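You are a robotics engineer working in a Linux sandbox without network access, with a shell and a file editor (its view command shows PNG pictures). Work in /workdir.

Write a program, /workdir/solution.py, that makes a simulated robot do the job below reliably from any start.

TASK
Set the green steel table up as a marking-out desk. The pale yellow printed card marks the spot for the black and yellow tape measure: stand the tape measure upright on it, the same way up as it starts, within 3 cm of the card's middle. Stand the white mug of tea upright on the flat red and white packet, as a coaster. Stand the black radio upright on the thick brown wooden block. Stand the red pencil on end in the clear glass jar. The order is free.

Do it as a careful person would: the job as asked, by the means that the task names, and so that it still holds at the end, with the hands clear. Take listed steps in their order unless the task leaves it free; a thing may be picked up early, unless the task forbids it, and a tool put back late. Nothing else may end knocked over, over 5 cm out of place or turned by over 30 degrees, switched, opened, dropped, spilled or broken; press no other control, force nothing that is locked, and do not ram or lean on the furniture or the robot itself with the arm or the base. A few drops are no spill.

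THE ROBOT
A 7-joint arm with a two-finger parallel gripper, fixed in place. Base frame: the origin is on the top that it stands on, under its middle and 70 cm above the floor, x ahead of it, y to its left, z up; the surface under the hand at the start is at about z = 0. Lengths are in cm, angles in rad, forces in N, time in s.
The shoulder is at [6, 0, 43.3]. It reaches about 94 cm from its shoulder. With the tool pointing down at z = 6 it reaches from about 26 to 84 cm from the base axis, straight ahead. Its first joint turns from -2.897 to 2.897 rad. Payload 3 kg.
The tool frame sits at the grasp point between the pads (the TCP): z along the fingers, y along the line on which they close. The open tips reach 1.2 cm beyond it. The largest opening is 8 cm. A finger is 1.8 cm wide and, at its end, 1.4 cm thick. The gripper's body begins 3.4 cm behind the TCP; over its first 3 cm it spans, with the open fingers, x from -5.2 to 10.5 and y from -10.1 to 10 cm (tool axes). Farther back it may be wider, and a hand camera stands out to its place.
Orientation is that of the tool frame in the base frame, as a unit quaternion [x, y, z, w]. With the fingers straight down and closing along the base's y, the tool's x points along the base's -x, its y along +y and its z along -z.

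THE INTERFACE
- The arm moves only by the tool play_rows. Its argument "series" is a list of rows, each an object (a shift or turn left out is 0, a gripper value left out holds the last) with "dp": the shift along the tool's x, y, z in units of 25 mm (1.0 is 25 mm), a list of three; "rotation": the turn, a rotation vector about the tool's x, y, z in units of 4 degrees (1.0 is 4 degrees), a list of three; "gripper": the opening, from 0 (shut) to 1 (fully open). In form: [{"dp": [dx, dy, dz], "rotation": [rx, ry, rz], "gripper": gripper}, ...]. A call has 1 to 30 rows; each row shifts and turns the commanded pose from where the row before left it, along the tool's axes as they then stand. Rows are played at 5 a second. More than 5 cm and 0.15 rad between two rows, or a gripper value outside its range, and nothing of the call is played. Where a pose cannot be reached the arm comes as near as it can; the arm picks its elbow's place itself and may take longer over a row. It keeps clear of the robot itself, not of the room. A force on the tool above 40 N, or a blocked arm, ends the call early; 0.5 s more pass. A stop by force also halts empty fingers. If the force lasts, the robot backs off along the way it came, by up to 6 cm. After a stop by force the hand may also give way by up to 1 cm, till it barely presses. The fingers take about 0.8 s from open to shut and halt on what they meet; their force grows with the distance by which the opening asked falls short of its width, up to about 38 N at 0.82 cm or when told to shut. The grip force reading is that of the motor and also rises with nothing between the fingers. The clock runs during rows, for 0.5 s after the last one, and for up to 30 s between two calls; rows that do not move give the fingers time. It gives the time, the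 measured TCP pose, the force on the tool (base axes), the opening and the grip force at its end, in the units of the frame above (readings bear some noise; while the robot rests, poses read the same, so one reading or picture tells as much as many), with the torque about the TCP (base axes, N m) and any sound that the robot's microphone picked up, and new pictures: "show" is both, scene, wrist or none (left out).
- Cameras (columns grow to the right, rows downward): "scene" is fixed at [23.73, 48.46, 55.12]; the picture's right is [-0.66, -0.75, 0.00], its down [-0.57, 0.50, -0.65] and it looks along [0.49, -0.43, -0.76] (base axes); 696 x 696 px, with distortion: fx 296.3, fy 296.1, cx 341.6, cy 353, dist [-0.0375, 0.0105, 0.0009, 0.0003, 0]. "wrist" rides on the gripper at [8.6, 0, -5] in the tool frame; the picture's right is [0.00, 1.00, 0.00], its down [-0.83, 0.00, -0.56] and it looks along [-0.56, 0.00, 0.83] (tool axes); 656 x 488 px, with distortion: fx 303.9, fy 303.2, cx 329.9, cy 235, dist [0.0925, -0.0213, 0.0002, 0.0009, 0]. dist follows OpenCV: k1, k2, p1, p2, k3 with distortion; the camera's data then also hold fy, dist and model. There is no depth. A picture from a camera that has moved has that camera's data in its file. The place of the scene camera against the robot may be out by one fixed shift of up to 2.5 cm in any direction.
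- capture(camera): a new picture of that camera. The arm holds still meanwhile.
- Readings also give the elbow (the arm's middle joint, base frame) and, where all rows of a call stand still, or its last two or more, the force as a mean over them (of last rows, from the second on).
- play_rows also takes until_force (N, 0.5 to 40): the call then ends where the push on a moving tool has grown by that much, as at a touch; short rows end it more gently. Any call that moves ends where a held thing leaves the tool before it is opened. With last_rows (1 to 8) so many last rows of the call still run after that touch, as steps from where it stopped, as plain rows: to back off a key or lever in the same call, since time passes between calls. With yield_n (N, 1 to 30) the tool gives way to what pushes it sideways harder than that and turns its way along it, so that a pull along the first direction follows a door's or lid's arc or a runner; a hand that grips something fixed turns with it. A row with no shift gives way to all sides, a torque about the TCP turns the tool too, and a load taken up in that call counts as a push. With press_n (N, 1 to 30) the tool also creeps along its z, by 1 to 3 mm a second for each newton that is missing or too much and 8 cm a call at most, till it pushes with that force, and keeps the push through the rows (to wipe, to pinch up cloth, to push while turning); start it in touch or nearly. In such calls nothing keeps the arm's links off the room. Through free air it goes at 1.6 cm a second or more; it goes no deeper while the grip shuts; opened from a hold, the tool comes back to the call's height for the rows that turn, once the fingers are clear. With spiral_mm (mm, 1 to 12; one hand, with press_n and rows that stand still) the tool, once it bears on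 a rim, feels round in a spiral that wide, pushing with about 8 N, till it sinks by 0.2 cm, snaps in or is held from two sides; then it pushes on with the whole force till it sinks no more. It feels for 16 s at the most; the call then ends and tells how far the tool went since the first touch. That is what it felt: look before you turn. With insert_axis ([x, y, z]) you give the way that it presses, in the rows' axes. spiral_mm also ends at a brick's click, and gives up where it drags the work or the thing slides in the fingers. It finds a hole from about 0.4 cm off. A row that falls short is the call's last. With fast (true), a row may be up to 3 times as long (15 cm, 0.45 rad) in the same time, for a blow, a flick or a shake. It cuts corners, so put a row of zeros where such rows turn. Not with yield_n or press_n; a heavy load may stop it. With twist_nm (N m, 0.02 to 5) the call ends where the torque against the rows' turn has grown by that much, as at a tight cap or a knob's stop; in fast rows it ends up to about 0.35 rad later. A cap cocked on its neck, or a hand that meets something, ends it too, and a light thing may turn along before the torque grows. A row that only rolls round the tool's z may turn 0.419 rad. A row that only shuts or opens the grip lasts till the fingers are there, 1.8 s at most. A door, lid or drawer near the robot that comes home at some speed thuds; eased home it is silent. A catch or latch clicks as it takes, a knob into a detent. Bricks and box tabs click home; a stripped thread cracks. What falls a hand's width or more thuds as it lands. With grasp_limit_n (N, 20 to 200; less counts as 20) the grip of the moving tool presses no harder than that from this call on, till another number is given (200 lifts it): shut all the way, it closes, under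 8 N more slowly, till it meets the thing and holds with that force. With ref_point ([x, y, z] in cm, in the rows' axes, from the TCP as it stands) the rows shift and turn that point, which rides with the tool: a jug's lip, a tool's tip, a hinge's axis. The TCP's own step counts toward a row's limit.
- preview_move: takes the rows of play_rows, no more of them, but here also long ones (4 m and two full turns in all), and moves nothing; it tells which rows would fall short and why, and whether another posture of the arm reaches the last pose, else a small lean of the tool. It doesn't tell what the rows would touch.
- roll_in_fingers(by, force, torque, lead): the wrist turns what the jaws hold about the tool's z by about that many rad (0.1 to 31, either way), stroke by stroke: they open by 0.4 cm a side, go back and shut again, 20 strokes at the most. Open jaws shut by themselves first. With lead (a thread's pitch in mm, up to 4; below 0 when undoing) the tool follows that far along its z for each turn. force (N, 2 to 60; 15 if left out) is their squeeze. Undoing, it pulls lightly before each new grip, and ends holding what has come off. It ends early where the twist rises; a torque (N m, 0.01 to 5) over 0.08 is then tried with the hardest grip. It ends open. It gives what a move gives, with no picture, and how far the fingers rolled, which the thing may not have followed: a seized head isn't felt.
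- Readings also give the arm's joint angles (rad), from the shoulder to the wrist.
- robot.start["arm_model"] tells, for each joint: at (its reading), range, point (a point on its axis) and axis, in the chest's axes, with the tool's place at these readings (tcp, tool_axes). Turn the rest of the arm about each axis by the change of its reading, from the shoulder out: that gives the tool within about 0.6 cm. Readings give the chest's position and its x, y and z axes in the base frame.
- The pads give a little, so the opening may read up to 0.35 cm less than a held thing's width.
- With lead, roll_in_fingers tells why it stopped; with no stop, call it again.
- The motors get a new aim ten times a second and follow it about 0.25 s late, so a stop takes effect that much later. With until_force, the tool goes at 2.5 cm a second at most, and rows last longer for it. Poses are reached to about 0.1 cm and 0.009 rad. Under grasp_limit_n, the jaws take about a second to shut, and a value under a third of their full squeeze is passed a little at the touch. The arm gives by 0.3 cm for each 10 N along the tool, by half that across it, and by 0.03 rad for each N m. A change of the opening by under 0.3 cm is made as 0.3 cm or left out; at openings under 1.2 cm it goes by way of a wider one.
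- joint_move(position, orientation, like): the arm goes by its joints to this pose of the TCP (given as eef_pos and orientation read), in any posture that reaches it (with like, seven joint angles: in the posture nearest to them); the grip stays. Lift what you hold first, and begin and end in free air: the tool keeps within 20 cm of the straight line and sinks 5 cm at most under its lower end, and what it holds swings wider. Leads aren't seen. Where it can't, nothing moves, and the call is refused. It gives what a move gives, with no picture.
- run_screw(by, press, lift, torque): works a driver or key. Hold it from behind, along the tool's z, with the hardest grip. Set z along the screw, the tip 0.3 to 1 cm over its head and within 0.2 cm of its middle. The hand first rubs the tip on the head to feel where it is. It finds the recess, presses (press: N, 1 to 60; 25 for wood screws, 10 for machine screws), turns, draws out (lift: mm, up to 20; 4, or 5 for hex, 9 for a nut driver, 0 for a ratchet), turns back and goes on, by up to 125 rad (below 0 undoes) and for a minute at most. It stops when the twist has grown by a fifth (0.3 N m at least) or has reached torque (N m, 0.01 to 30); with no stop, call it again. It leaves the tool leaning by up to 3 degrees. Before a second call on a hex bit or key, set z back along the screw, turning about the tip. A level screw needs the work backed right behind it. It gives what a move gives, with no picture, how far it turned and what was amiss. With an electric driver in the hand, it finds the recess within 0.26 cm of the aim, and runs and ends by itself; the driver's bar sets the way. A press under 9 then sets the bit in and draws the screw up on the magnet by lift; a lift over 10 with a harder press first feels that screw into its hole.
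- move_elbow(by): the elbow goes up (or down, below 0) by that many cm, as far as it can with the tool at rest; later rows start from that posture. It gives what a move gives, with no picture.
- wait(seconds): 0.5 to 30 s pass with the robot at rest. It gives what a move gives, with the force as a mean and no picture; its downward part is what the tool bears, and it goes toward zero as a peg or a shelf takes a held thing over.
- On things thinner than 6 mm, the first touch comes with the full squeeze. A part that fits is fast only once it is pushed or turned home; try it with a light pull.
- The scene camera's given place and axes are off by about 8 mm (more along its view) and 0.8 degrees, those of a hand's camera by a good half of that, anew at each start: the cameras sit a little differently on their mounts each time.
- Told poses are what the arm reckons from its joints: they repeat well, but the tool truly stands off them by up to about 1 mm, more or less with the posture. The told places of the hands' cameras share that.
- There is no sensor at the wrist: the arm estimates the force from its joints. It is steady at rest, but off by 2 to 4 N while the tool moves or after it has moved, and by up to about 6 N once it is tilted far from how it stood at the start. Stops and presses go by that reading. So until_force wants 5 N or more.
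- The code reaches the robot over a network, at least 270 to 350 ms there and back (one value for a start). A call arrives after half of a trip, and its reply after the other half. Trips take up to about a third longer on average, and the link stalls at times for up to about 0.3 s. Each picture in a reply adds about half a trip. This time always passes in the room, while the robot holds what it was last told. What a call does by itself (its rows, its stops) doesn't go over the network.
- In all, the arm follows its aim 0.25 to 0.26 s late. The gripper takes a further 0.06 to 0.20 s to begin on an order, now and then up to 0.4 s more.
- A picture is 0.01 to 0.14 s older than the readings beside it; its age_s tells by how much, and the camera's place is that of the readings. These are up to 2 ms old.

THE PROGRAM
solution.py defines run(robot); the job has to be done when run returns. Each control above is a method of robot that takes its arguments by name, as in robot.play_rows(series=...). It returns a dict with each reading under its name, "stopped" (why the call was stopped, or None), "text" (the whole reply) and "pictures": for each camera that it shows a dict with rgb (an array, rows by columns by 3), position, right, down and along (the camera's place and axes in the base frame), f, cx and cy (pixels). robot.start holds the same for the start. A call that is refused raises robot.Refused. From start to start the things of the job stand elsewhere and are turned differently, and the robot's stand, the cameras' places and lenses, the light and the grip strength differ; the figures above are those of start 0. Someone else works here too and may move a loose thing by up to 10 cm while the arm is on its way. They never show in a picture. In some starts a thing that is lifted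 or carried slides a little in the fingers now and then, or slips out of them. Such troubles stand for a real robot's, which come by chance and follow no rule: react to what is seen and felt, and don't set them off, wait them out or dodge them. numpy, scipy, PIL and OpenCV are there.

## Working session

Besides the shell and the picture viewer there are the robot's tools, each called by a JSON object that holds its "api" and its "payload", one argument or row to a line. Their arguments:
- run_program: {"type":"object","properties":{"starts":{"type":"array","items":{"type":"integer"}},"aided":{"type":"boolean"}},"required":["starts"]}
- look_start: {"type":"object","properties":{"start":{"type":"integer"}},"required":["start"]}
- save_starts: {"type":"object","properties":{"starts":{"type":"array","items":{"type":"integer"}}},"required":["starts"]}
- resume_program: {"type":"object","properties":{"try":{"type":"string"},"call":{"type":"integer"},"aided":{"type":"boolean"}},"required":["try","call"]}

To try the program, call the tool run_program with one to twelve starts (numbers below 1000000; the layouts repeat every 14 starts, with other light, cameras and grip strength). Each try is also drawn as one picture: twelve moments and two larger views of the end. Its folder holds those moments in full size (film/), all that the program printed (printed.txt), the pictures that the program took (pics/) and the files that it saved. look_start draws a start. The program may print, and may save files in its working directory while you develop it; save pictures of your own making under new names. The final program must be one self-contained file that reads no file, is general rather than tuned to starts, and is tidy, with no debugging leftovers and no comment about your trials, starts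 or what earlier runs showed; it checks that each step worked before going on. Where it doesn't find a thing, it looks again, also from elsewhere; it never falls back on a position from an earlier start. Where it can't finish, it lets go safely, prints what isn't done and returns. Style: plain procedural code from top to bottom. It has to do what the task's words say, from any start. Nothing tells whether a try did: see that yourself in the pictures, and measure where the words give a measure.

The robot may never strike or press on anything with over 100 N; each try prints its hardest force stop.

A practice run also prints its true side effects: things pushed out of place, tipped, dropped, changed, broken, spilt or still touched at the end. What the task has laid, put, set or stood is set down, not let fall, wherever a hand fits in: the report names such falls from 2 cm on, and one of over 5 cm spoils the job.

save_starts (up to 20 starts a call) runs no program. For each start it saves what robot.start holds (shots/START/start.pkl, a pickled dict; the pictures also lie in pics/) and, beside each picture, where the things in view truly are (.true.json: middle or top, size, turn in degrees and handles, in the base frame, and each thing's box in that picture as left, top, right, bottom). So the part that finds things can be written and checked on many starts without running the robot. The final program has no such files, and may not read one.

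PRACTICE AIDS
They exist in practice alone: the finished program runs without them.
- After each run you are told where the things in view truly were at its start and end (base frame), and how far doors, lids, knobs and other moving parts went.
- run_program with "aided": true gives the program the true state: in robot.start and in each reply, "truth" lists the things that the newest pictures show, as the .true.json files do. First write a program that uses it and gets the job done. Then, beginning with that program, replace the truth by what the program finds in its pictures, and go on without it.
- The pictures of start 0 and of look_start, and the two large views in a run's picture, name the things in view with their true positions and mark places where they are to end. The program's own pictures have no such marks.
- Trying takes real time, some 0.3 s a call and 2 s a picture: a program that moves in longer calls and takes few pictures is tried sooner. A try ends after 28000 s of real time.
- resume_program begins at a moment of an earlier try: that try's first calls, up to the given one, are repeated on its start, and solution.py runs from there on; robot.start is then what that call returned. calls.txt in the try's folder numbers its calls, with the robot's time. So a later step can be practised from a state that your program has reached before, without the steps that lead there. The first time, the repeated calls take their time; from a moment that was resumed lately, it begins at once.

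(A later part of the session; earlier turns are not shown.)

```bash
cd /workdir && cat src/30_arm.py src/40_plan.py
```

```text
# ---------------------------------------------------------------------------
# The arm's kinematics and its room to move
# ---------------------------------------------------------------------------

ARM = {}

# Each thing's bulk in its own frame: (round, middle, half size).
SOLIDS = {
    "card": [(False, (0, 0, 0.05), (6.35, 3.8, 0.05))],
    "packet": [(False, (0, 0, 1.25), (5.5, 5.5, 1.25))],
    "block": [(False, (0, 0, 3), (14, 7, 3))],
    "jar": [(True, (0, 0, 4.5), (3.5, 3.5, 4.5))],
    "pencil": [(False, (0, 0, 0.4), (5.5, 0.65, 0.4))],
    "tape": [(False, (0, 0, 2.2), (3.6, 1.7, 2.2)), (False, (0, 0, 5.5), (2.4, 1.7, 1.2))],
    "mug": [(True, (0, 0, 4.75), (4.0, 4.0, 4.75)), (False, (5.8, 0, 5.3), (1.8, 0.8, 3.2))],
    "radio": [(False, (0, 0, 7.9), (13, 4.4, 7.9)), (False, (0, 0, 17.4), (9.6, 0.7, 1.7)),
              (False, (0, 0, 5.6), (12, 6, 1.5))],
}
STAND = [(False, (-2.5, 3.5, 5), (18, 18.5, 5.3)), (True, (6, 0, 25), (9, 9, 25)),
         (True, (-16, 16.5, 50), (5, 5, 50))]

PALM = np.vstack([
    lattice((-2.2, 0, 2.2), np.linspace(-10.1, 10.1, 9), (-3.4,)),
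    lattice((-3.2, 3.2), np.linspace(-10.1, 10.1, 7), (-6.5, -10)),
    lattice((-5.2,), (-3, 0, 3), (-3.4, -6.5, -10)),
    lattice((5.5, 8, 10.5), (-2.6, 0, 2.6), (-3.4,)),
    lattice((7, 11), (-2.6, 2.6), (-6.5,)),
])


def finger_points(gap):
    half = np.vstack([lattice((-0.9, 0.9), (gap / 2, gap / 2 + 1.4), (1.2, -0.6)),
                      lattice((-1, 1), (gap / 2 + 0.6, gap / 2 + 2.6), (-2.4,))])
    return np.vstack([half, half * (1, -1, 1)])


def solid_points(name):
    """Points over the outside of a thing, in its own frame."""
    points = []
    for is_round, middle, half in SOLIDS[name]:
        steps = [np.linspace(-h, h, int(np.ceil(h / 1.6)) + 1) for h in half]
        if is_round:
            part = np.vstack([ring(half[0], z, 12) for z in steps[2]])
        else:
            part = lattice(*steps)
            part = part[(np.abs(part) > np.array(half) - 1e-6).any(1)]
        points.append(part + middle)
    return np.vstack(points)


SURFACE = {name: solid_points(name) for name in SOLIDS}


def feet(name):
    return SURFACE[name][SURFACE[name][:, 2] < 5]


def solid_distance(points, solids, pose):
    local = (points - pose[:3, 3]) @ pose[:3, :3]
    nearest = np.full(points.shape[:-1], 50.0)
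    for is_round, middle, half in solids:
        out = np.abs(local - middle)
        if is_round:
            out = np.stack([np.hypot(out[..., 0], out[..., 1]) - half[0], out[..., 2] - half[2]], -1)
        else:
            out = out - half
        nearest = np.minimum(nearest, np.linalg.norm(np.maximum(out, 0), axis=-1) + np.minimum(out.max(-1), 0))
    return nearest


def room_distance(points, things, skip=()):
    """How far points are from the stand, the clutter on the table and the things."""
    nearest = np.minimum(solid_distance(points, STAND, np.eye(4)), clutter_distance(points))
    for name, pose in things.items():
        if name not in skip:
            nearest = np.minimum(nearest, solid_distance(points, SOLIDS[name], pose))
    return nearest


def load_arm(start):
    model = start["arm_model"]
    chest = np.eye(4)
    chest[:3, :3] = np.array(start["chest axes"], float).T
    chest[:3, 3] = start["chest position"]
    tool = np.eye(4)
    tool[:3, :3] = Rotation.from_matrix(np.array(model["tool_axes"], float).T).as_matrix()
    tool[:3, 3] = model["tcp"]
    axes = np.array(model["axis"], float) @ chest[:3, :3].T
    axes /= np.linalg.norm(axes, axis=1, keepdims=True)
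    ARM.update(at=np.array(model["at"], float), range=np.array(model["range"], float), axes=axes,
               points=apply(chest, model["point"]), tool=chest @ tool,
               cross=np.array([np.cross(np.eye(3), axis) for axis in axes]))
    ARM["shoulder"] = ARM["points"][1]
    upper, fore = ARM["points"][3] - ARM["shoulder"], ARM["points"][4] - ARM["points"][3]
    ARM["span"] = np.linalg.norm(upper) + np.linalg.norm(fore)


def forward(joints):
    """Tool poses, joint points and joint axes for rows of joint angles."""
    count = len(joints)
    link = np.tile(np.eye(4), (count, 1, 1))
    points, axes = np.empty((count, 7, 3)), np.empty((count, 7, 3))
    for i in range(7):
        axes[:, i] = link[:, :3, :3] @ ARM["axes"][i]
        points[:, i] = link[:, :3, :3] @ ARM["points"][i] + link[:, :3, 3]
        angle, cross = (joints[:, i] - ARM["at"][i])[:, None, None], ARM["cross"][i]
        step = np.tile(np.eye(4), (count, 1, 1))
        step[:, :3, :3] += np.sin(angle) * cross + (1 - np.cos(angle)) * (cross @ cross)
        step[:, :3, 3] = ARM["points"][i] - step[:, :3, :3] @ ARM["points"][i]
        link = link @ step
    return link @ ARM["tool"], points, axes


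def azimuth(poses):
    return np.arctan2(poses[..., 1, 3] - ARM["shoulder"][1], poses[..., 0, 3] - ARM["shoulder"][0])


def radius(poses):
    return np.linalg.norm(poses[..., :2, 3] - ARM["shoulder"][:2], axis=-1)


def inverse(poses, joints=None, rounds=40):
    """Joint angles, with the elbow up, for tool poses; and whether they reach them."""
    low, high = ARM["range"][:, 0] + 0.04, ARM["range"][:, 1] - 0.04
    low[3] = 0.5
    if joints is None:
        middle = ARM["range"][6].mean()
        joints = np.tile([0, 0.5, 0, 1.8, 0, 0.9, 0], (len(poses), 1))
        joints[:, 0] = azimuth(poses)
        joints[:, 6] = middle + wrap(azimuth(poses) - heading(poses, 1) + np.pi / 2 - middle)
    for step in range(rounds + 1):
        joints = np.clip(joints, low, high)
        tool, points, axes = forward(joints)
        spin = np.einsum("nij,nj->ni", tool[:, :3, :3], rotation_between(tool, poses))
        error = np.hstack([poses[:, :3, 3] - tool[:, :3, 3], 25 * spin])
        if step == rounds:
            return joints, np.linalg.norm(error, axis=1) < 0.12
        jacobian = np.concatenate([np.cross(axes, tool[:, None, :3, 3] - points), 25 * axes], 2)
        pull = np.zeros_like(joints)
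        if step < rounds - 5:
            pull[:, 2], pull[:, 4] = -0.3 * joints[:, 2], -0.03 * joints[:, 4]
        error -= np.einsum("nij,ni->nj", jacobian, pull)
        normal = np.swapaxes(jacobian, 1, 2) @ jacobian + 0.6 * np.eye(6)
        change = pull + (jacobian @ np.linalg.solve(normal, error[..., None]))[..., 0]
        joints = joints + change / np.maximum(1, np.abs(change).max(1, keepdims=True) / 0.35)


def arm_balls(joints):
    """Middles and radii of balls that cover the wrist and the forearm."""
    tool, points, axes = forward(joints)
    tcp, along, elbow, wrist = tool[:, :3, 3], tool[:, :3, 2], points[:, 3], points[:, 4]
    middles = [tcp - 13 * along, tcp - 19 * along, tcp - 25 * along, (tcp - 21 * along + wrist) / 2, wrist,
               wrist + 8 * axes[:, 5], wrist + 7 * axes[:, 5] - 9 * axes[:, 4],
               wrist + 4 * axes[:, 5] - 18 * axes[:, 4], wrist - 27 * axes[:, 4], elbow]
    return np.stack(middles, 1), np.array([5.2, 5.5, 5.5, 6, 6, 6, 5.5, 6.5, 7, 9])


def strain(joints):
    """A cost that grows toward the joints' limits and toward a stretched arm."""
    margin = np.minimum(joints - ARM["range"][:, 0], ARM["range"][:, 1] - joints)
    return (12 * (np.maximum(0.45 - margin, 0) ** 2).sum(1) + 6 * np.maximum(1.1 - joints[:, 3], 0) ** 2
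            + 0.1 * joints[:, 4] ** 2)


def clearance(poses, joints, things, name, grasps=None, target=None):
    """The least room round the hand and the arm, and round the held thing if grasps are given."""
    others = {key: pose for key, pose in things.items() if key not in (name, "card")}
    palm, (middles, radii) = apply(poses, PALM), arm_balls(joints)
    middles, radii = middles[:, :-2], radii[:-2] + 0.5
    rooms = [room_distance(palm, others), palm[..., 2], room_distance(middles, others) - radii, middles[..., 2] - radii,
             room_distance(apply(poses, finger_points(OPENING[name])), others) + 0.4]
    if grasps is not None:
        # A thing that stands close by something may stay that close while it leaves.
        held, resting = apply(poses @ np.linalg.inv(grasps), SURFACE[name]), apply(things[name], SURFACE[name])
        leaving = np.maximum(1 - np.linalg.norm((held - resting)[..., :2], axis=-1) / 4, 0)
        allowance = np.maximum(1.5 - room_distance(resting, others, (target,)), 0)
        rooms.append(room_distance(held, others, (target,)) + leaving * allowance)
    elif name in things:
        rooms += [3 * solid_distance(palm, SOLIDS[name], things[name]) - 1,
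                  solid_distance(middles, SOLIDS[name], things[name]) - radii]
    return np.hstack(rooms).min(1)
# ---------------------------------------------------------------------------
# Choosing grasps, places and the ways between them
# ---------------------------------------------------------------------------

TARGET = {"mug": "packet", "tape": "card", "pencil": "jar", "radio": "block"}
TOP = {"block": 6.0, "packet": 2.5, "card": 0.1, "jar": 0.4}
OPENING = {"radio": 3.6, "mug": 3.2, "tape": 6.2, "pencil": 2.9}
HOVER = 9.0
STATION_HEIGHT = 40.0
LEAST_ROOM = 0.5

# Things are carried low, so that a slip does little harm; each has a cost per cm of way and cm of further height.
LOW = 1.5
FALL_COST = {"mug": 0.03, "tape": 0.03, "pencil": 0.004, "radio": 0.002}
SHARES = np.linspace(0, 1, 17)


def degrees(first, last, step):
    return np.radians(np.arange(first, last + 1, step))


def tip_depth(tilt):
    """How far the fingertips reach below the TCP when the tool tilts about the line on which they close."""
    return 1.2 * np.cos(tilt) + 0.9 * abs(np.sin(tilt))


def grasp_choices(name):
    """Tool poses in the thing's frame, each with a cost."""
    choices = []
    if name == "tape":
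        # Fingers that come a little askew turn it straight as they shut.
        for flip, skew, pitch in product((0, np.pi), degrees(-24, 24, 8), degrees(-55, 55, 5)):
            grasp = shift(z=3.2) @ turn(z=flip + skew) @ DOWN @ turn(y=pitch) @ shift(z=-1.3)
            choices.append((grasp, abs(pitch) + 10 * abs(skew)))
    elif name == "radio":
        # Where there is room the fingers shut under the bar, which then hangs on them; else they pinch it.
        for along, flip, pitch, roll in product((0, -1.5, 1.5), (0, np.pi), degrees(-5, 10, 5), degrees(-15, 15, 5)):
            depth = 2.6 - tip_depth(pitch) - 2.4 * abs(roll)
            grasp = shift(along, 0, 18.4) @ turn(z=flip) @ turn(x=roll) @ shift(z=-depth) @ DOWN @ turn(y=pitch)
            choices.append((grasp, abs(along) + 3 * abs(pitch) + 14 * abs(roll)))
        for flip, pitch, roll in product((0, np.pi), degrees(-10, 20, 5), degrees(-30, 30, 10)):
            grasp = shift(z=18.4) @ turn(z=flip) @ turn(x=roll) @ DOWN @ turn(y=pitch) @ shift(z=0.3 - abs(pitch))
            choices.append((grasp, 16 + 2 * abs(pitch) + 5 * abs(roll)))
    elif name == "mug":
        for spot, flip, pitch in product(degrees(45, 315, 15), (0, np.pi), degrees(-40, 40, 10)):
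            grasp = turn(z=spot) @ shift(3.75, 0, 9.5) @ turn(z=np.pi / 2 + flip) @ DOWN
            depth = 2.3 - 2.1 * abs(pitch)
            choices.append((grasp @ shift(-0.3 * pitch, 0, depth) @ turn(y=pitch), 4 * abs(pitch)))
    elif name == "pencil":
        for end, flip, lean in product((0, np.pi), (0, np.pi), degrees(0, 35, 5)):
            spot = turn(z=end) @ shift(4.4 + np.sin(lean), 0, tip_depth(lean) + 0.17)
            choices.append((spot @ turn(y=lean) @ turn(z=flip) @ DOWN, end / 2 + 3 * abs(lean - 0.3)))
    return choices


def slide_choices(name):
    """Holds by which a thing can be slid out of a tight spot: the mug's handle, or shut fingertips on the pencil."""
    choices = []
    if name == "mug":
        for flip, lean, back in product((0, np.pi), degrees(30, 80, 5), (0, 0.4, 0.8)):
            grasp = shift(7.2, 0, 6.2) @ turn(y=lean) @ shift(z=back) @ turn(z=flip) @ DOWN
            choices.append((grasp, abs(lean - 0.9) + 2 * back ** 2))
    elif name == "pencil":
        for along, yaw, lean in product((-5.1, -2.5, 0, 2.5, 5.1), degrees(0, 340, 20), degrees(-44, 44, 11)):
            edge = 1.2 * np.sin(lean) - 0.9 * np.sign(lean) * np.cos(lean)
            grasp = shift(along) @ turn(z=yaw) @ shift(edge, 0, 0.6 + tip_depth(lean)) @ turn(y=lean) @ DOWN
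            choices.append((grasp, abs(lean) + 0.1 * abs(along)))
    return choices


def goal_choices(name, target_pose, grasp):
    """Poses in which the thing may end on its target, each with a cost."""
    base = target_pose @ shift(z=TOP[TARGET[name]])
    if name == "radio":
        return [(base @ shift(x, y) @ turn(z=flip + yaw), abs(x) + abs(y) + 12 * abs(yaw))
                for x, y, flip, yaw in product((0, -1.5, 1.5), (0, -1.5, 1.5), (0, np.pi), degrees(-7, 7, 7))
                if not (y and yaw)]
    upright = np.eye(4)
    if name == "pencil":
        upright = shift(z=5.5) @ turn(y=-np.sign(grasp[0, 3]) * np.pi / 2) @ shift(z=-0.4)
    return [(base @ turn(z=yaw) @ upright, 0.0) for yaw in degrees(0, 345, 15)]


def raised(poses, by):
    poses = poses.copy()
    poses[..., 2, 3] += by
    return poses


def backed_off(poses, by):
    """The poses drawn back, half upward and half along the fingers."""
    way = np.array([0, 0, 1.0]) - poses[..., :3, 2]
    poses = poses.copy()
    poses[..., :3, 3] += by * way / np.linalg.norm(way, axis=-1, keepdims=True)
    return poses


def station(poses):
    """The poses lifted clear of everything and drawn in to an easy reach."""
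    scale = np.clip(radius(poses), 42, 66) / radius(poses)
    poses = poses.copy()
    poses[..., :2, 3] = ARM["shoulder"][:2] + (poses[..., :2, 3] - ARM["shoulder"][:2]) * scale[..., None]
    poses[..., 2, 3] = STATION_HEIGHT
    return poses


def way_out(pose):
    """Corners of the empty hand's way from a grasp up to its station."""
    corners = [pose, backed_off(pose, 4.2)]
    for height in (pose[2, 3] + HOVER, 27.0):
        step = max(0.0, height - corners[-1][2, 3])
        corner = backed_off(corners[-1], step)
        inward = 0.4 * step * np.clip((radius(corner) - 70) / 8, 0, 1) * (corner[2, 3] > 18)
        corner[:2, 3] -= inward * (corner[:2, 3] - ARM["shoulder"][:2]) / radius(corner)
        corners.append(corner)
    return corners + [station(corners[-1])]


def line(a, b, shares):
    spin = rotation_between(a, b)
    poses = np.tile(a, (len(shares), 1, 1))
    poses[:, :3, :3] = a[:3, :3] @ Rotation.from_rotvec(np.outer(shares, spin)).as_matrix()
    poses[:, :3, 3] += np.outer(shares, b[:3, 3] - a[:3, 3])
    return poses


def sample(corners, count=3):
    return np.vstack([line(a, b, np.arange(1, count + 1) / count) for a, b in zip(corners, corners[1:])])


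def swing(plan, shares, height):
    """Tool poses along a plan's way round the robot, with the held thing's underside at that height."""
    a, b = plan["start"], plan["place"]
    yaw = plan["yaw"] + wrap(heading(b, 1) - heading(a, 1) - plan["yaw"])
    poses = line(a, turn(z=-yaw) @ b, shares)
    poses[:, :3, :3] = Rotation.from_rotvec(np.outer(shares, (0, 0, yaw))).as_matrix() @ poses[:, :3, :3]
    angle = azimuth(a) + shares * (azimuth(b) - azimuth(a))
    reach = radius(a) + shares * (radius(b) - radius(a))
    poses[:, :2, 3] = ARM["shoulder"][:2] + reach[:, None] * np.stack([np.cos(angle), np.sin(angle)], 1)
    poses[:, :2, 3] += np.outer(np.sin(np.pi * shares), plan["bow"])
    return raised(poses, height - apply(poses @ np.linalg.inv(plan["grasp"]), SURFACE[plan["name"]])[..., 2].min(1))


def bow_round(plan, things):
    """Bends a plan's way round what lies on the table; notes its length and its number of steps over bare table."""
    name, options = plan["name"], []
    way = (plan["place"] - plan["start"])[:2, 3]
    aside = way[::-1] * (1, -1) / max(np.linalg.norm(way), 12.0)
    poses = swing(dict(plan, bow=np.zeros(2)), SHARES, 0.0)
    shadow = apply(poses @ np.linalg.inv(plan["grasp"]), feet(name)) * (1, 1, 0)
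    for size in (0, -4, 4, -8, 8, -13, 13, -19, 19):
        bend = np.outer(np.sin(np.pi * SHARES), (*size * aside, 0))
        room = room_distance(shadow + bend[:, None], things, (name,)).min(1)
        places = poses[:, :3, 3] + bend
        reach = np.linalg.norm(places[:, :2] - ARM["shoulder"][:2], axis=1)
        if size == 0 or (reach.max() <= max(reach[0], reach[-1], 76) and reach.min() >= min(reach[0], reach[-1], 34)
                         and all(on_table(place, 6) for place in places[3:-3])):
            clear = np.append(room[1:] > np.clip(room[0] - 0.1, 0.3, 1.5), False).argmin()
            lengths = np.linalg.norm(np.diff(places[:, :2], axis=0), axis=1)
            options.append((lengths[clear:].sum() + 0.35 * abs(size), size, clear, lengths.sum()))
    _, size, clear, length = min(options)
    plan.update(bow=size * aside, clear=clear, length=length)


def rate(poses, things, name, grasps=None, target=None):
    """Joint angles for the poses and their costs, infinite where out of reach or too tight."""
    joints, reached = inverse(poses)
    cost = np.full(len(poses), np.inf)
    if reached.any():
        held = None if grasps is None else grasps[reached]
        room = clearance(poses[reached], joints[reached], things, name, held, target)
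        tightness = np.where(room > LEAST_ROOM, 0.8 * np.maximum(2.2 - room, 0) ** 2, np.inf)
        cost[reached] = strain(joints[reached]) + tightness
    return joints, cost


def follow(paths, joints, things, name, grasps=None, target=None):
    """The room at each pose of the paths (minus infinity where the arm cannot follow), and the joint angles there."""
    rooms, postures = [], []
    for poses in np.swapaxes(paths, 0, 1):
        before = joints
        joints, reached = inverse(poses, joints, 14)
        reached &= np.abs(joints - before).max(1) < 1.0
        rooms.append(np.where(reached, clearance(poses, joints, things, name, grasps, target), -np.inf))
        postures.append(joints)
    return np.stack(rooms, 1), np.stack(postures, 1)


def plan_picks(name, things, choices, batch=16):
    """Yields the grasps that the hand can come down to, in batches, the best first."""
    if choices:
        grasps, costs = (np.array(column) for column in zip(*choices))
        starts = things[name] @ grasps
        joints, cost = rate(starts, things, name)
        order = [i for i in np.argsort(cost + costs) if np.isfinite(cost[i])]
        for best in (order[k:k + batch] for k in range(0, len(order), batch)):
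            rooms, _ = follow(np.array([sample(way_out(starts[i]), 2) for i in best]), joints[best], things, name)
            yield [dict(name=name, grasp=grasps[i], start=starts[i], joints=joints[i], cost=cost[i] + costs[i])
                   for i, room in zip(best, rooms.min(1)) if room > LEAST_ROOM]


def plan_places(picks, things, target, spots, most):
    """The easiest pairs of a pick and a place, on the target or at one of the spots."""
    name = picks[0]["name"]
    plans = [dict(pick, goal=goal, target=target, cost=pick["cost"] + cost) for pick in picks
             for goal, cost in (goal_choices(name, things[target], pick["grasp"]) if target else spots)]
    places = np.array([plan["goal"] @ plan["grasp"] for plan in plans])
    joints, costs = rate(places, things, name, np.array([plan["grasp"] for plan in plans]), target)
    for plan, place, there, cost in zip(plans, places, joints, costs):
        twist = there[6] - plan["joints"][6]
        plan.update(place=place, cost=plan["cost"] + cost + 0.7 * abs(twist),
                    yaw=azimuth(place) - azimuth(plan["start"]) - twist)
    return sorted((plan for plan in plans if np.isfinite(plan["cost"])), key=lambda plan: plan["cost"])[:most]


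def plan_carry(picks, things, target, spots=(), slide=False, most=40):
    """Ways from the picks to their places, the best first: low as far as the table is clear, then stepping up."""
    plans = plan_places(picks, things, target, spots, most) if picks else []
    if not plans:
        return []
    name, good = plans[0]["name"], []
    others = {key: pose for key, pose in things.items() if key != name}
    low = 0.0 if slide else LOW + level_under(name, things[name], things)
    for plan in plans:
        bow_round(plan, things)
    joints, held = (np.array([plan[key] for plan in plans]) for key in ("joints", "grasp"))
    rooms, joints = follow(np.array([swing(plan, SHARES, low) for plan in plans]), joints, things, name, held)
    for plan, room, postures in zip(plans, rooms, joints):
        wanted = LEAST_ROOM if slide else min(room[0] - 0.1, 1.3)
        clear = min(plan["clear"], np.append(room[1:] > wanted, False).argmin()) * (room[0] > LEAST_ROOM)
        plan.update(low=low, step=SHARES[clear], halt=postures[clear] if clear else plan["joints"])
    if slide:
        return [dict(plan, lift=0.0) for plan in plans if plan["step"] == 1]
    lowest = max(low, LOW + {None: 0.0, "jar": 9.5}.get(target, TOP.get(target, 0.0) + 0.8))
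    for lift in lowest + np.array([0, 2.4, 5, 8, 12, 17, 23]):
        costs = [plan["cost"] + (lift - LOW) * FALL_COST[name] * (6 + plan["length"] * (1 - plan["step"]))
                 for plan in plans]
        if not plans or good and good[0]["cost"] < min(costs):
            break
        across = np.array([swing(plan, np.linspace(plan["step"], 1, 13), lift) for plan in plans])
        up = [sample([swing(plan, np.array([plan["step"]]), low)[0] if plan["step"] else plan["start"], way[0]])
              for plan, way in zip(plans, across)]
        down = [sample([way[-1], plan["place"]]) for plan, way in zip(plans, across)]
        out = [sample(way_out(plan["place"]), 2) for plan in plans]
        joints, held = (np.array([plan[key] for plan in plans]) for key in ("halt", "grasp"))
        clear = np.ones(len(plans), bool)
        for paths, setting, margin in ((up, (things, name, held, target), 0.0), (across, (things, name, held), 0.8),
                                       (down, (things, name, held, target), 0.0), (out, (others, name), 0.0)):
            rooms, postures = follow(np.array(paths), joints, *setting)
            clear, joints = clear & (rooms.min(1) > LEAST_ROOM + margin), postures[:, -1]
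        good += [dict(plan, lift=lift, cost=cost) for plan, cost, ok in zip(plans, costs, clear) if ok]
        good.sort(key=lambda plan: plan["cost"])
        plans = [plan for plan, ok in zip(plans, clear) if not ok]
    return good


def plan_job(name, things):
    """Ways to pick the thing up and set it on its target, the best first."""
    plans = []
    for picks in plan_picks(name, things, grasp_choices(name)):
        if plans and picks and plans[0]["cost"] < picks[0]["cost"] + 3.5:
            break
        plans = sorted(plans + plan_carry(picks, things, TARGET[name]), key=lambda plan: plan["cost"])
    return plans


def free_spots(name, things, yaws, most=24):
    """Clear, well reached poses on the table near the thing, each with a cost."""
    here, choices = grounded(things[name]), []
    places = [shift(*step) @ here for step in lattice(*[np.arange(-28, 29, 4)] * 2, (0,))]
    places = [place for place in places if on_table(place[:3, 3], 16 if name == "radio" else 8)]
    for yaw in yaws if places else ():
        spots = np.array(places) @ turn(z=yaw)
        room = room_distance(apply(spots, feet(name)), things, (name,)).min(1)
        cost = (0.16 * np.linalg.norm(spots[:, :2, 3] - here[:2, 3], axis=1) + 0.3 * np.maximum(8 - room, 0)
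                + 0.3 * np.maximum(np.abs(radius(spots) - 58) - 18, 0) + 0.3 * abs(yaw))
        choices += [(spots[i], cost[i]) for i in np.argsort(cost) if room[i] > 1.5][:most // len(yaws) + 4]
    return choices


def plan_detour(name, things):
    """A way to carry or slide a thing to a spot from which its job can be done."""
    for slide in (False, True):
        choices, yaws = (slide_choices(name), (0.0,)) if slide else (grasp_choices(name), degrees(-90, 90, 45))
        picks = next(filter(None, plan_picks(name, things, choices, 8)), [])
        spots, tried = free_spots(name, things, yaws), []
        for plan in plan_carry(picks, things, None, spots, slide, 80) if spots else ():
            if len(tried) < 10 and not any(near(plan["goal"], goal, 5, 0.5) for goal in tried):
                tried.append(plan["goal"])
                if plan_job(name, {**things, name: plan["goal"]}):
                    return [plan]
    return []


def plan_order(todo, things, known):
    """The cost of the easiest order of the jobs, the pencil early, and that order; known keeps what is worked out."""
    if todo and todo not in known:
        options = []
        for name in todo:
            plans = plan_job(name, things)
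            goal = plans[0]["goal"] if plans else goal_choices(name, things[TARGET[name]], shift(1))[0][0]
            cost, rest = plan_order(tuple(other for other in todo if other != name), {**things, name: goal}, known)
            waiting = 0.8 * ("pencil" in rest)
            options.append((cost + waiting + (plans[0]["cost"] if plans else 40), [name, *rest]))
        known[todo] = min(options)
    return known.get(todo, (0.0, []))
```

```bash
cd /workdir && cat src/50_move.py src/60_look.py; cat dev_log.py; cat u69.py u70.py
```

```text
# ---------------------------------------------------------------------------
# Moving
# ---------------------------------------------------------------------------

NOW = {}


def tool_pose(reply):
    pose = shift(*reply["eef_pos"])
    pose[:3, :3] = Rotation.from_quat(reply["orientation"]).as_matrix()
    return pose


def take_note(reply, aim):
    """Keeps a reply and the pose from which the next rows start; true if the tool is where it was sent."""
    tool = tool_pose(reply)
    arrived = not reply["stopped"] and near(tool, aim, 1.0, 0.08)
    NOW.update(reply=reply, tool=tool, aim=aim if arrived else tool)
    return arrived


def rows_through(poses, start):
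    rows = []
    for before, pose in zip([start, *poses], poses):
        rows.append({"dp": ((pose[:3, 3] - before[:3, 3]) @ before[:3, :3] / 2.5).tolist(),
                     "rotation": (np.degrees(rotation_between(before, pose)) / 4).tolist()})
    return rows


def play(robot, poses, gap=None, **options):
    """Moves the tool through the poses; true if it came to the last one without a stop."""
    rows = rows_through(poses, NOW["aim"])
    if gap is not None:
        rows[0]["gripper"] = float(np.clip(gap / 8, 0, 1))
    try:
        reply = robot.play_rows(series=rows, **options)
    except robot.Refused:
        return False
    return take_note(reply, poses[-1])


def eased(path, speed):
    """Pieces of a path, given as a function of its share, each beginning and ending at rest."""
    poses = path(np.linspace(0, 1, 9))
    length = np.linalg.norm(np.diff(poses[:, :3, 3], axis=0), axis=1).max() * 8
    angle = np.linalg.norm(rotation_between(poses[:-1], poses[1:]), axis=1).max() * 8
    rows = 1.6 * max(length, 33 * angle) / (0.2 * speed)
    count = int(rows // 27) + 1
    steps = np.arange(1, int(rows / count) + 3) / (int(rows / count) + 2)
    return [path((piece + (1 - np.cos(np.pi * steps)) / 2) / count) for piece in range(count)]


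def straight(corners, speed):
    return [piece for a, b in zip(corners, corners[1:]) if not np.allclose(a, b, atol=0.003)
            for piece in eased(lambda shares: line(a, b, shares), speed)]


def travel(robot, pieces, gap=None, **options):
    """Plays the pieces of a way in few calls; true if the tool came to its end."""
    calls = []
    for piece in pieces:
        if not calls or len(calls[-1]) + len(piece) > 30:
            calls.append([])
        calls[-1] += list(piece)
    return all(play(robot, poses, gap, **options) for poses in calls)


def go(robot, corners, speed=22.0, gap=None, **options):
    return travel(robot, straight([NOW["aim"], *corners], speed), gap, **options)


def in_reach(robot, poses):
    """Asks the robot whether it can pass through the poses from where it is."""
    try:
        return "short" not in robot.preview_move(series=rows_through(poses, NOW["aim"]))["text"]
    except robot.Refused:
        return False


def jump(robot, pose, splits=2):
    """Goes by the joints to a pose high over the table, with the elbow up; in stages if need be."""
    joints = inverse(pose[None])[0]
    try:
        reply = robot.joint_move(position=pose[:3, 3].tolist(), like=joints[0].tolist(),
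                                 orientation=Rotation.from_matrix(pose[:3, :3]).as_quat().tolist())
    except robot.Refused:
        halfway = station(forward((joints + NOW["reply"]["joint angles"]) / 2)[0][0])
        return splits > 0 and jump(robot, halfway, splits - 1) and jump(robot, pose, splits - 1)
    return take_note(reply, pose)


def rise(robot):
    """Takes the empty hand up to its station."""
    return NOW["tool"][2, 3] > STATION_HEIGHT - 3 or go(robot, way_out(NOW["aim"])[1:])


def feel_down(robot, depth, force):
    """Lowers the tool gently by at most depth; true if it met something."""
    count = min(30, int(np.ceil(depth / 0.15)))
    play(robot, line(NOW["aim"], raised(NOW["aim"], -depth), np.arange(1, count + 1) / count), until_force=force)
    return bool(NOW["reply"]["stopped"])


def set_gap(robot, gap):
    play(robot, [NOW["aim"]] * 3, gap)
    return NOW["reply"]["finger_gap"]
# ---------------------------------------------------------------------------
# Looking round
# ---------------------------------------------------------------------------

def take_views(robot, show="both"):
    play(robot, [NOW["aim"]], show=show)
    views = {camera: read_view(camera, NOW["reply"]) for camera in NOW["reply"].get("pictures") or ()}
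    NOW["view"] = views.get("wrist", NOW.get("view"))
    return list(views.values())


def look(robot, focus, show="both", held=None):
    """Takes pictures and follows all things in them, the one in focus closely; gives the views."""
    views = take_views(robot, show)
    for name in [name for name in THINGS if name not in (focus, held)]:
        track(name, views, closely=False)
    if focus:
        track(focus, views)
    return views


def sight_from(tool, name, things):
    """The share of the thing's outline that the hand camera would show with the tool at this pose."""
    last = NOW["view"]
    view = dict(last, pose=tool @ np.linalg.inv(last["tool"]) @ last["pose"])
    points, _ = outline(projection(view), apply(things[name], BODY[name]))
    free = unhidden(view, name, things, things[name][2, 3])
    return evidence(view, free, free, points[None]).sum() / 64 if len(points) else 0.0


def lookouts(name, place, count):
    """Poses high over the table from which the hand camera would see the thing at that place, from different sides."""
    poses = np.array([shift(*place[:2, 3]) @ turn(z=azimuth(place) + yaw) @ shift(-back) @ DOWN @ turn(y=0.2)
                      for yaw, back in product(degrees(-120, 120, 30), (3, 20))])
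    poses = station(poses)
    joints, reached = inverse(poses)
    eyes = apply(poses, [(8.6, 0, -5)])[:, 0]
    cost = (strain(joints) + np.linalg.norm(eyes - place[:3, 3], axis=1) / 15
            + 0.2 * np.abs(joints - NOW["reply"]["joint angles"]).max(1)
            - 5 * np.array([sight_from(pose, name, {**THINGS, name: place}) for pose in poses]))
    chosen = []
    for i in np.argsort(cost):
        if reached[i] and len(chosen) < count and all(np.linalg.norm(eyes[i] - eyes[k]) > 16 for k in chosen):
            chosen.append(i)
    return poses[chosen]


def on_table(point, margin):
    return cv2.pointPolygonTest(TABLE["outline"].astype(np.float32), (float(point[0]), float(point[1])), True) > margin


def find(robot, name):
    """Makes sure where a thing is: looks at its last place from several sides, then all over the table."""
    last = THINGS.get(name, shift(55))
    spots = [shift(*spot) for spot in lattice(np.arange(5, 100, 27), np.arange(-81, 82, 27), (0,))
             if on_table(spot, -8) and 22 < radius(shift(*spot)) < 98]
    spots.sort(key=lambda spot: np.linalg.norm(spot[:2, 3] - last[:2, 3]))
    views = []
    for place, count in [(last, 3)] * (name in THINGS) + [(spot, 1) for spot in spots]:
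        for pose in lookouts(name, place, count) if name not in SURE else ():
            if name not in SURE and rise(robot) and jump(robot, pose):
                views = views[-3:] + look(robot, name, "wrist" if views else "both")
                if name not in SURE:
                    locate(name, views)
    return name in SURE


def survey(robot):
    """Sweeps the hand camera over the table, corrects the cameras' mounts, and finds the things and the clutter."""
    TABLE.update(wrist=GREEN_PAINT, scene=GREEN_PAINT, clutter=np.full((1, 1), 50.0),
                 outline=NOW["tool"][:2, 3] + ring(18, 0, 8)[:, :2])
    MOUNT[:] = 0.0
    views = []
    for camera in ("wrist", "scene"):
        views.append(read_view(camera, robot.start))
        outline_table(views)
    NOW["view"] = views[0]
    go(robot, [raised(NOW["aim"], max(0.0, STATION_HEIGHT - NOW["aim"][2, 3]))], gap=8.0)
    bearings = [shift(*ARM["shoulder"][:2]) @ turn(z=angle) for angle in degrees(-72, 96, 24)]
    for count in range(len(bearings)):
        ahead = [k for k, bearing in enumerate(bearings)
                 if any(on_table(point, -6) for point in apply(bearing, lattice((45, 60, 75), (0,), (0,))))]
        if not ahead:
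            break
        side = 1 if count % 2 else -1
        pose = bearings.pop(ahead[0]) @ shift(42, 0, 48) @ turn(z=0.5 * side) @ DOWN @ turn(y=0.17 + 0.13 * side)
        if jump(robot, pose):
            views += take_views(robot, "both" if count == 0 or len(ahead) == 1 else "wrist")
            outline_table(views)
    calibrate(views)
    outline_table(views)
    for name in BODY:
        locate(name, views)
    for name in BODY:
        find(robot, name)
    map_clutter(views)
from u7 import *
import re
from u66 import GAP
SIDES={'mug':(ring(3.9,0,40),9.6),'tape':(lattice(np.linspace(-3,3,13),(-1.6,0,1.6),(0,)),6.6)}
def side_pattern(view,name,pose):
    base,top=SIDES[name]
    points=apply(pose,base[:,None]+np.arange(-4.5,top+1,0.1)[:,None]*(0,0,1))
    pixels,_=project(projection(view),points)
    free=cv2.erode(pixel_values(view['free'].astype(np.float32),pixels),np.ones((1,9)))
    light=cv2.GaussianBlur(pixel_values(view['colour'][...,0],pixels),(9,1),1.5)
    return np.tanh(np.gradient(light,axis=1)/0.04)*(free>.99)
def fall(ref,cur):
    sc=cv2.matchTemplate(cur,np.ascontiguousarray(ref[:,40:-5]),cv2.TM_CCORR_NORMED)[0]
    return (40-sc.argmax())/10,sc
if __name__=='__main__':
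    runs=[re.search(r'(\d+)_start(\d+)',f).groups() for p in ('01[349]','02[0-9]') for f in sorted(glob.glob('runs/%s_start*/dev.txt'%p))]
    R=[]
    for run,s in runs[int(sys.argv[1])::2]:
        s=int(s); L,TH=views_of(run,s); name=None; plan={}; dz={}
        for l in open(f'runs/{run}_start{s}/dev.txt'):
            if l.startswith('PLAN') and '->' in l: name=l.split()[1].split('->')[0]
            m=re.match(r'   #(\d+)',l)
            if m: plan[int(m[1])]=name; k=int(m[1])
            if l.startswith('CARRY'): dz[k]=l.split()[-3]+l.split()[-1]
        grasp=None
        for r in L[1:]:
            n=plan.get(r.get('n'))
            if n not in SIDES or 'finger_gap' not in r: continue
            pic='wrist' in (r.get('pictures') or ())
            if not GAP[n][0]<r['finger_gap']<GAP[n][1] or n=='mug' and r['finger_gap']>1:
                grasp=None
                if pic: pre=r
                continue
            if grasp is None:
                grasp=np.linalg.inv(r['things'][n])@tool_pose(r); row=dict(s=s,name=n,pats=[],n=[],dz=[]); R.append(row)
                row['pre']=side_pattern(read_view('wrist',pre),n,r['things'][n])
            if pic: row['pats'].append(side_pattern(read_view('wrist',r),n,tool_pose(r)@np.linalg.inv(grasp))); row['n'].append(r['n'])
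            if r['n'] in dz: row['dz'].append(dz[r['n']])
    pickle.dump(R,open('v/h%s.pkl'%sys.argv[1],'wb'))
from u69 import *
R=pickle.load(open('v/h0.pkl','rb'))+pickle.load(open('v/h1.pkl','rb'))
for n in SIDES:
    ok=[]
    for r in R:
        if r['name']!=n or not r['pats']: continue
        a=[fall(r['pre'],p) for p in r['pats']]; b=[fall(r['pats'][0],p) for p in r['pats'][1:]]
        odd=max(abs(x[0]) for x in a+b)>.45 or any('F' in d or abs(float(d[4:]))>.5 for d in r['dz'])
        if odd: print(n,r['s'],r['n'][0],*r['dz'],'pre:',*['%.1f(%.2f/%.2f)'%(d,sc.max(),sc[37:].max()) for d,sc in a[:4]],' first:',*['%.1f(%.2f/%.2f)'%(d,sc.max(),sc[37:].max()) for d,sc in b[:2]])
        else: ok+=[(d,sc.max(),sc[:33].max()) for d,sc in a]
    ok=np.array(ok); print(n,'plain',len(ok),np.percentile(ok[:,0],(0,50,100)),np.percentile(ok[:,1],(0,5,50)),np.percentile(ok[:,1]-ok[:,2],(0,5,50)))cat: dev_log.py: No such file or directory
```

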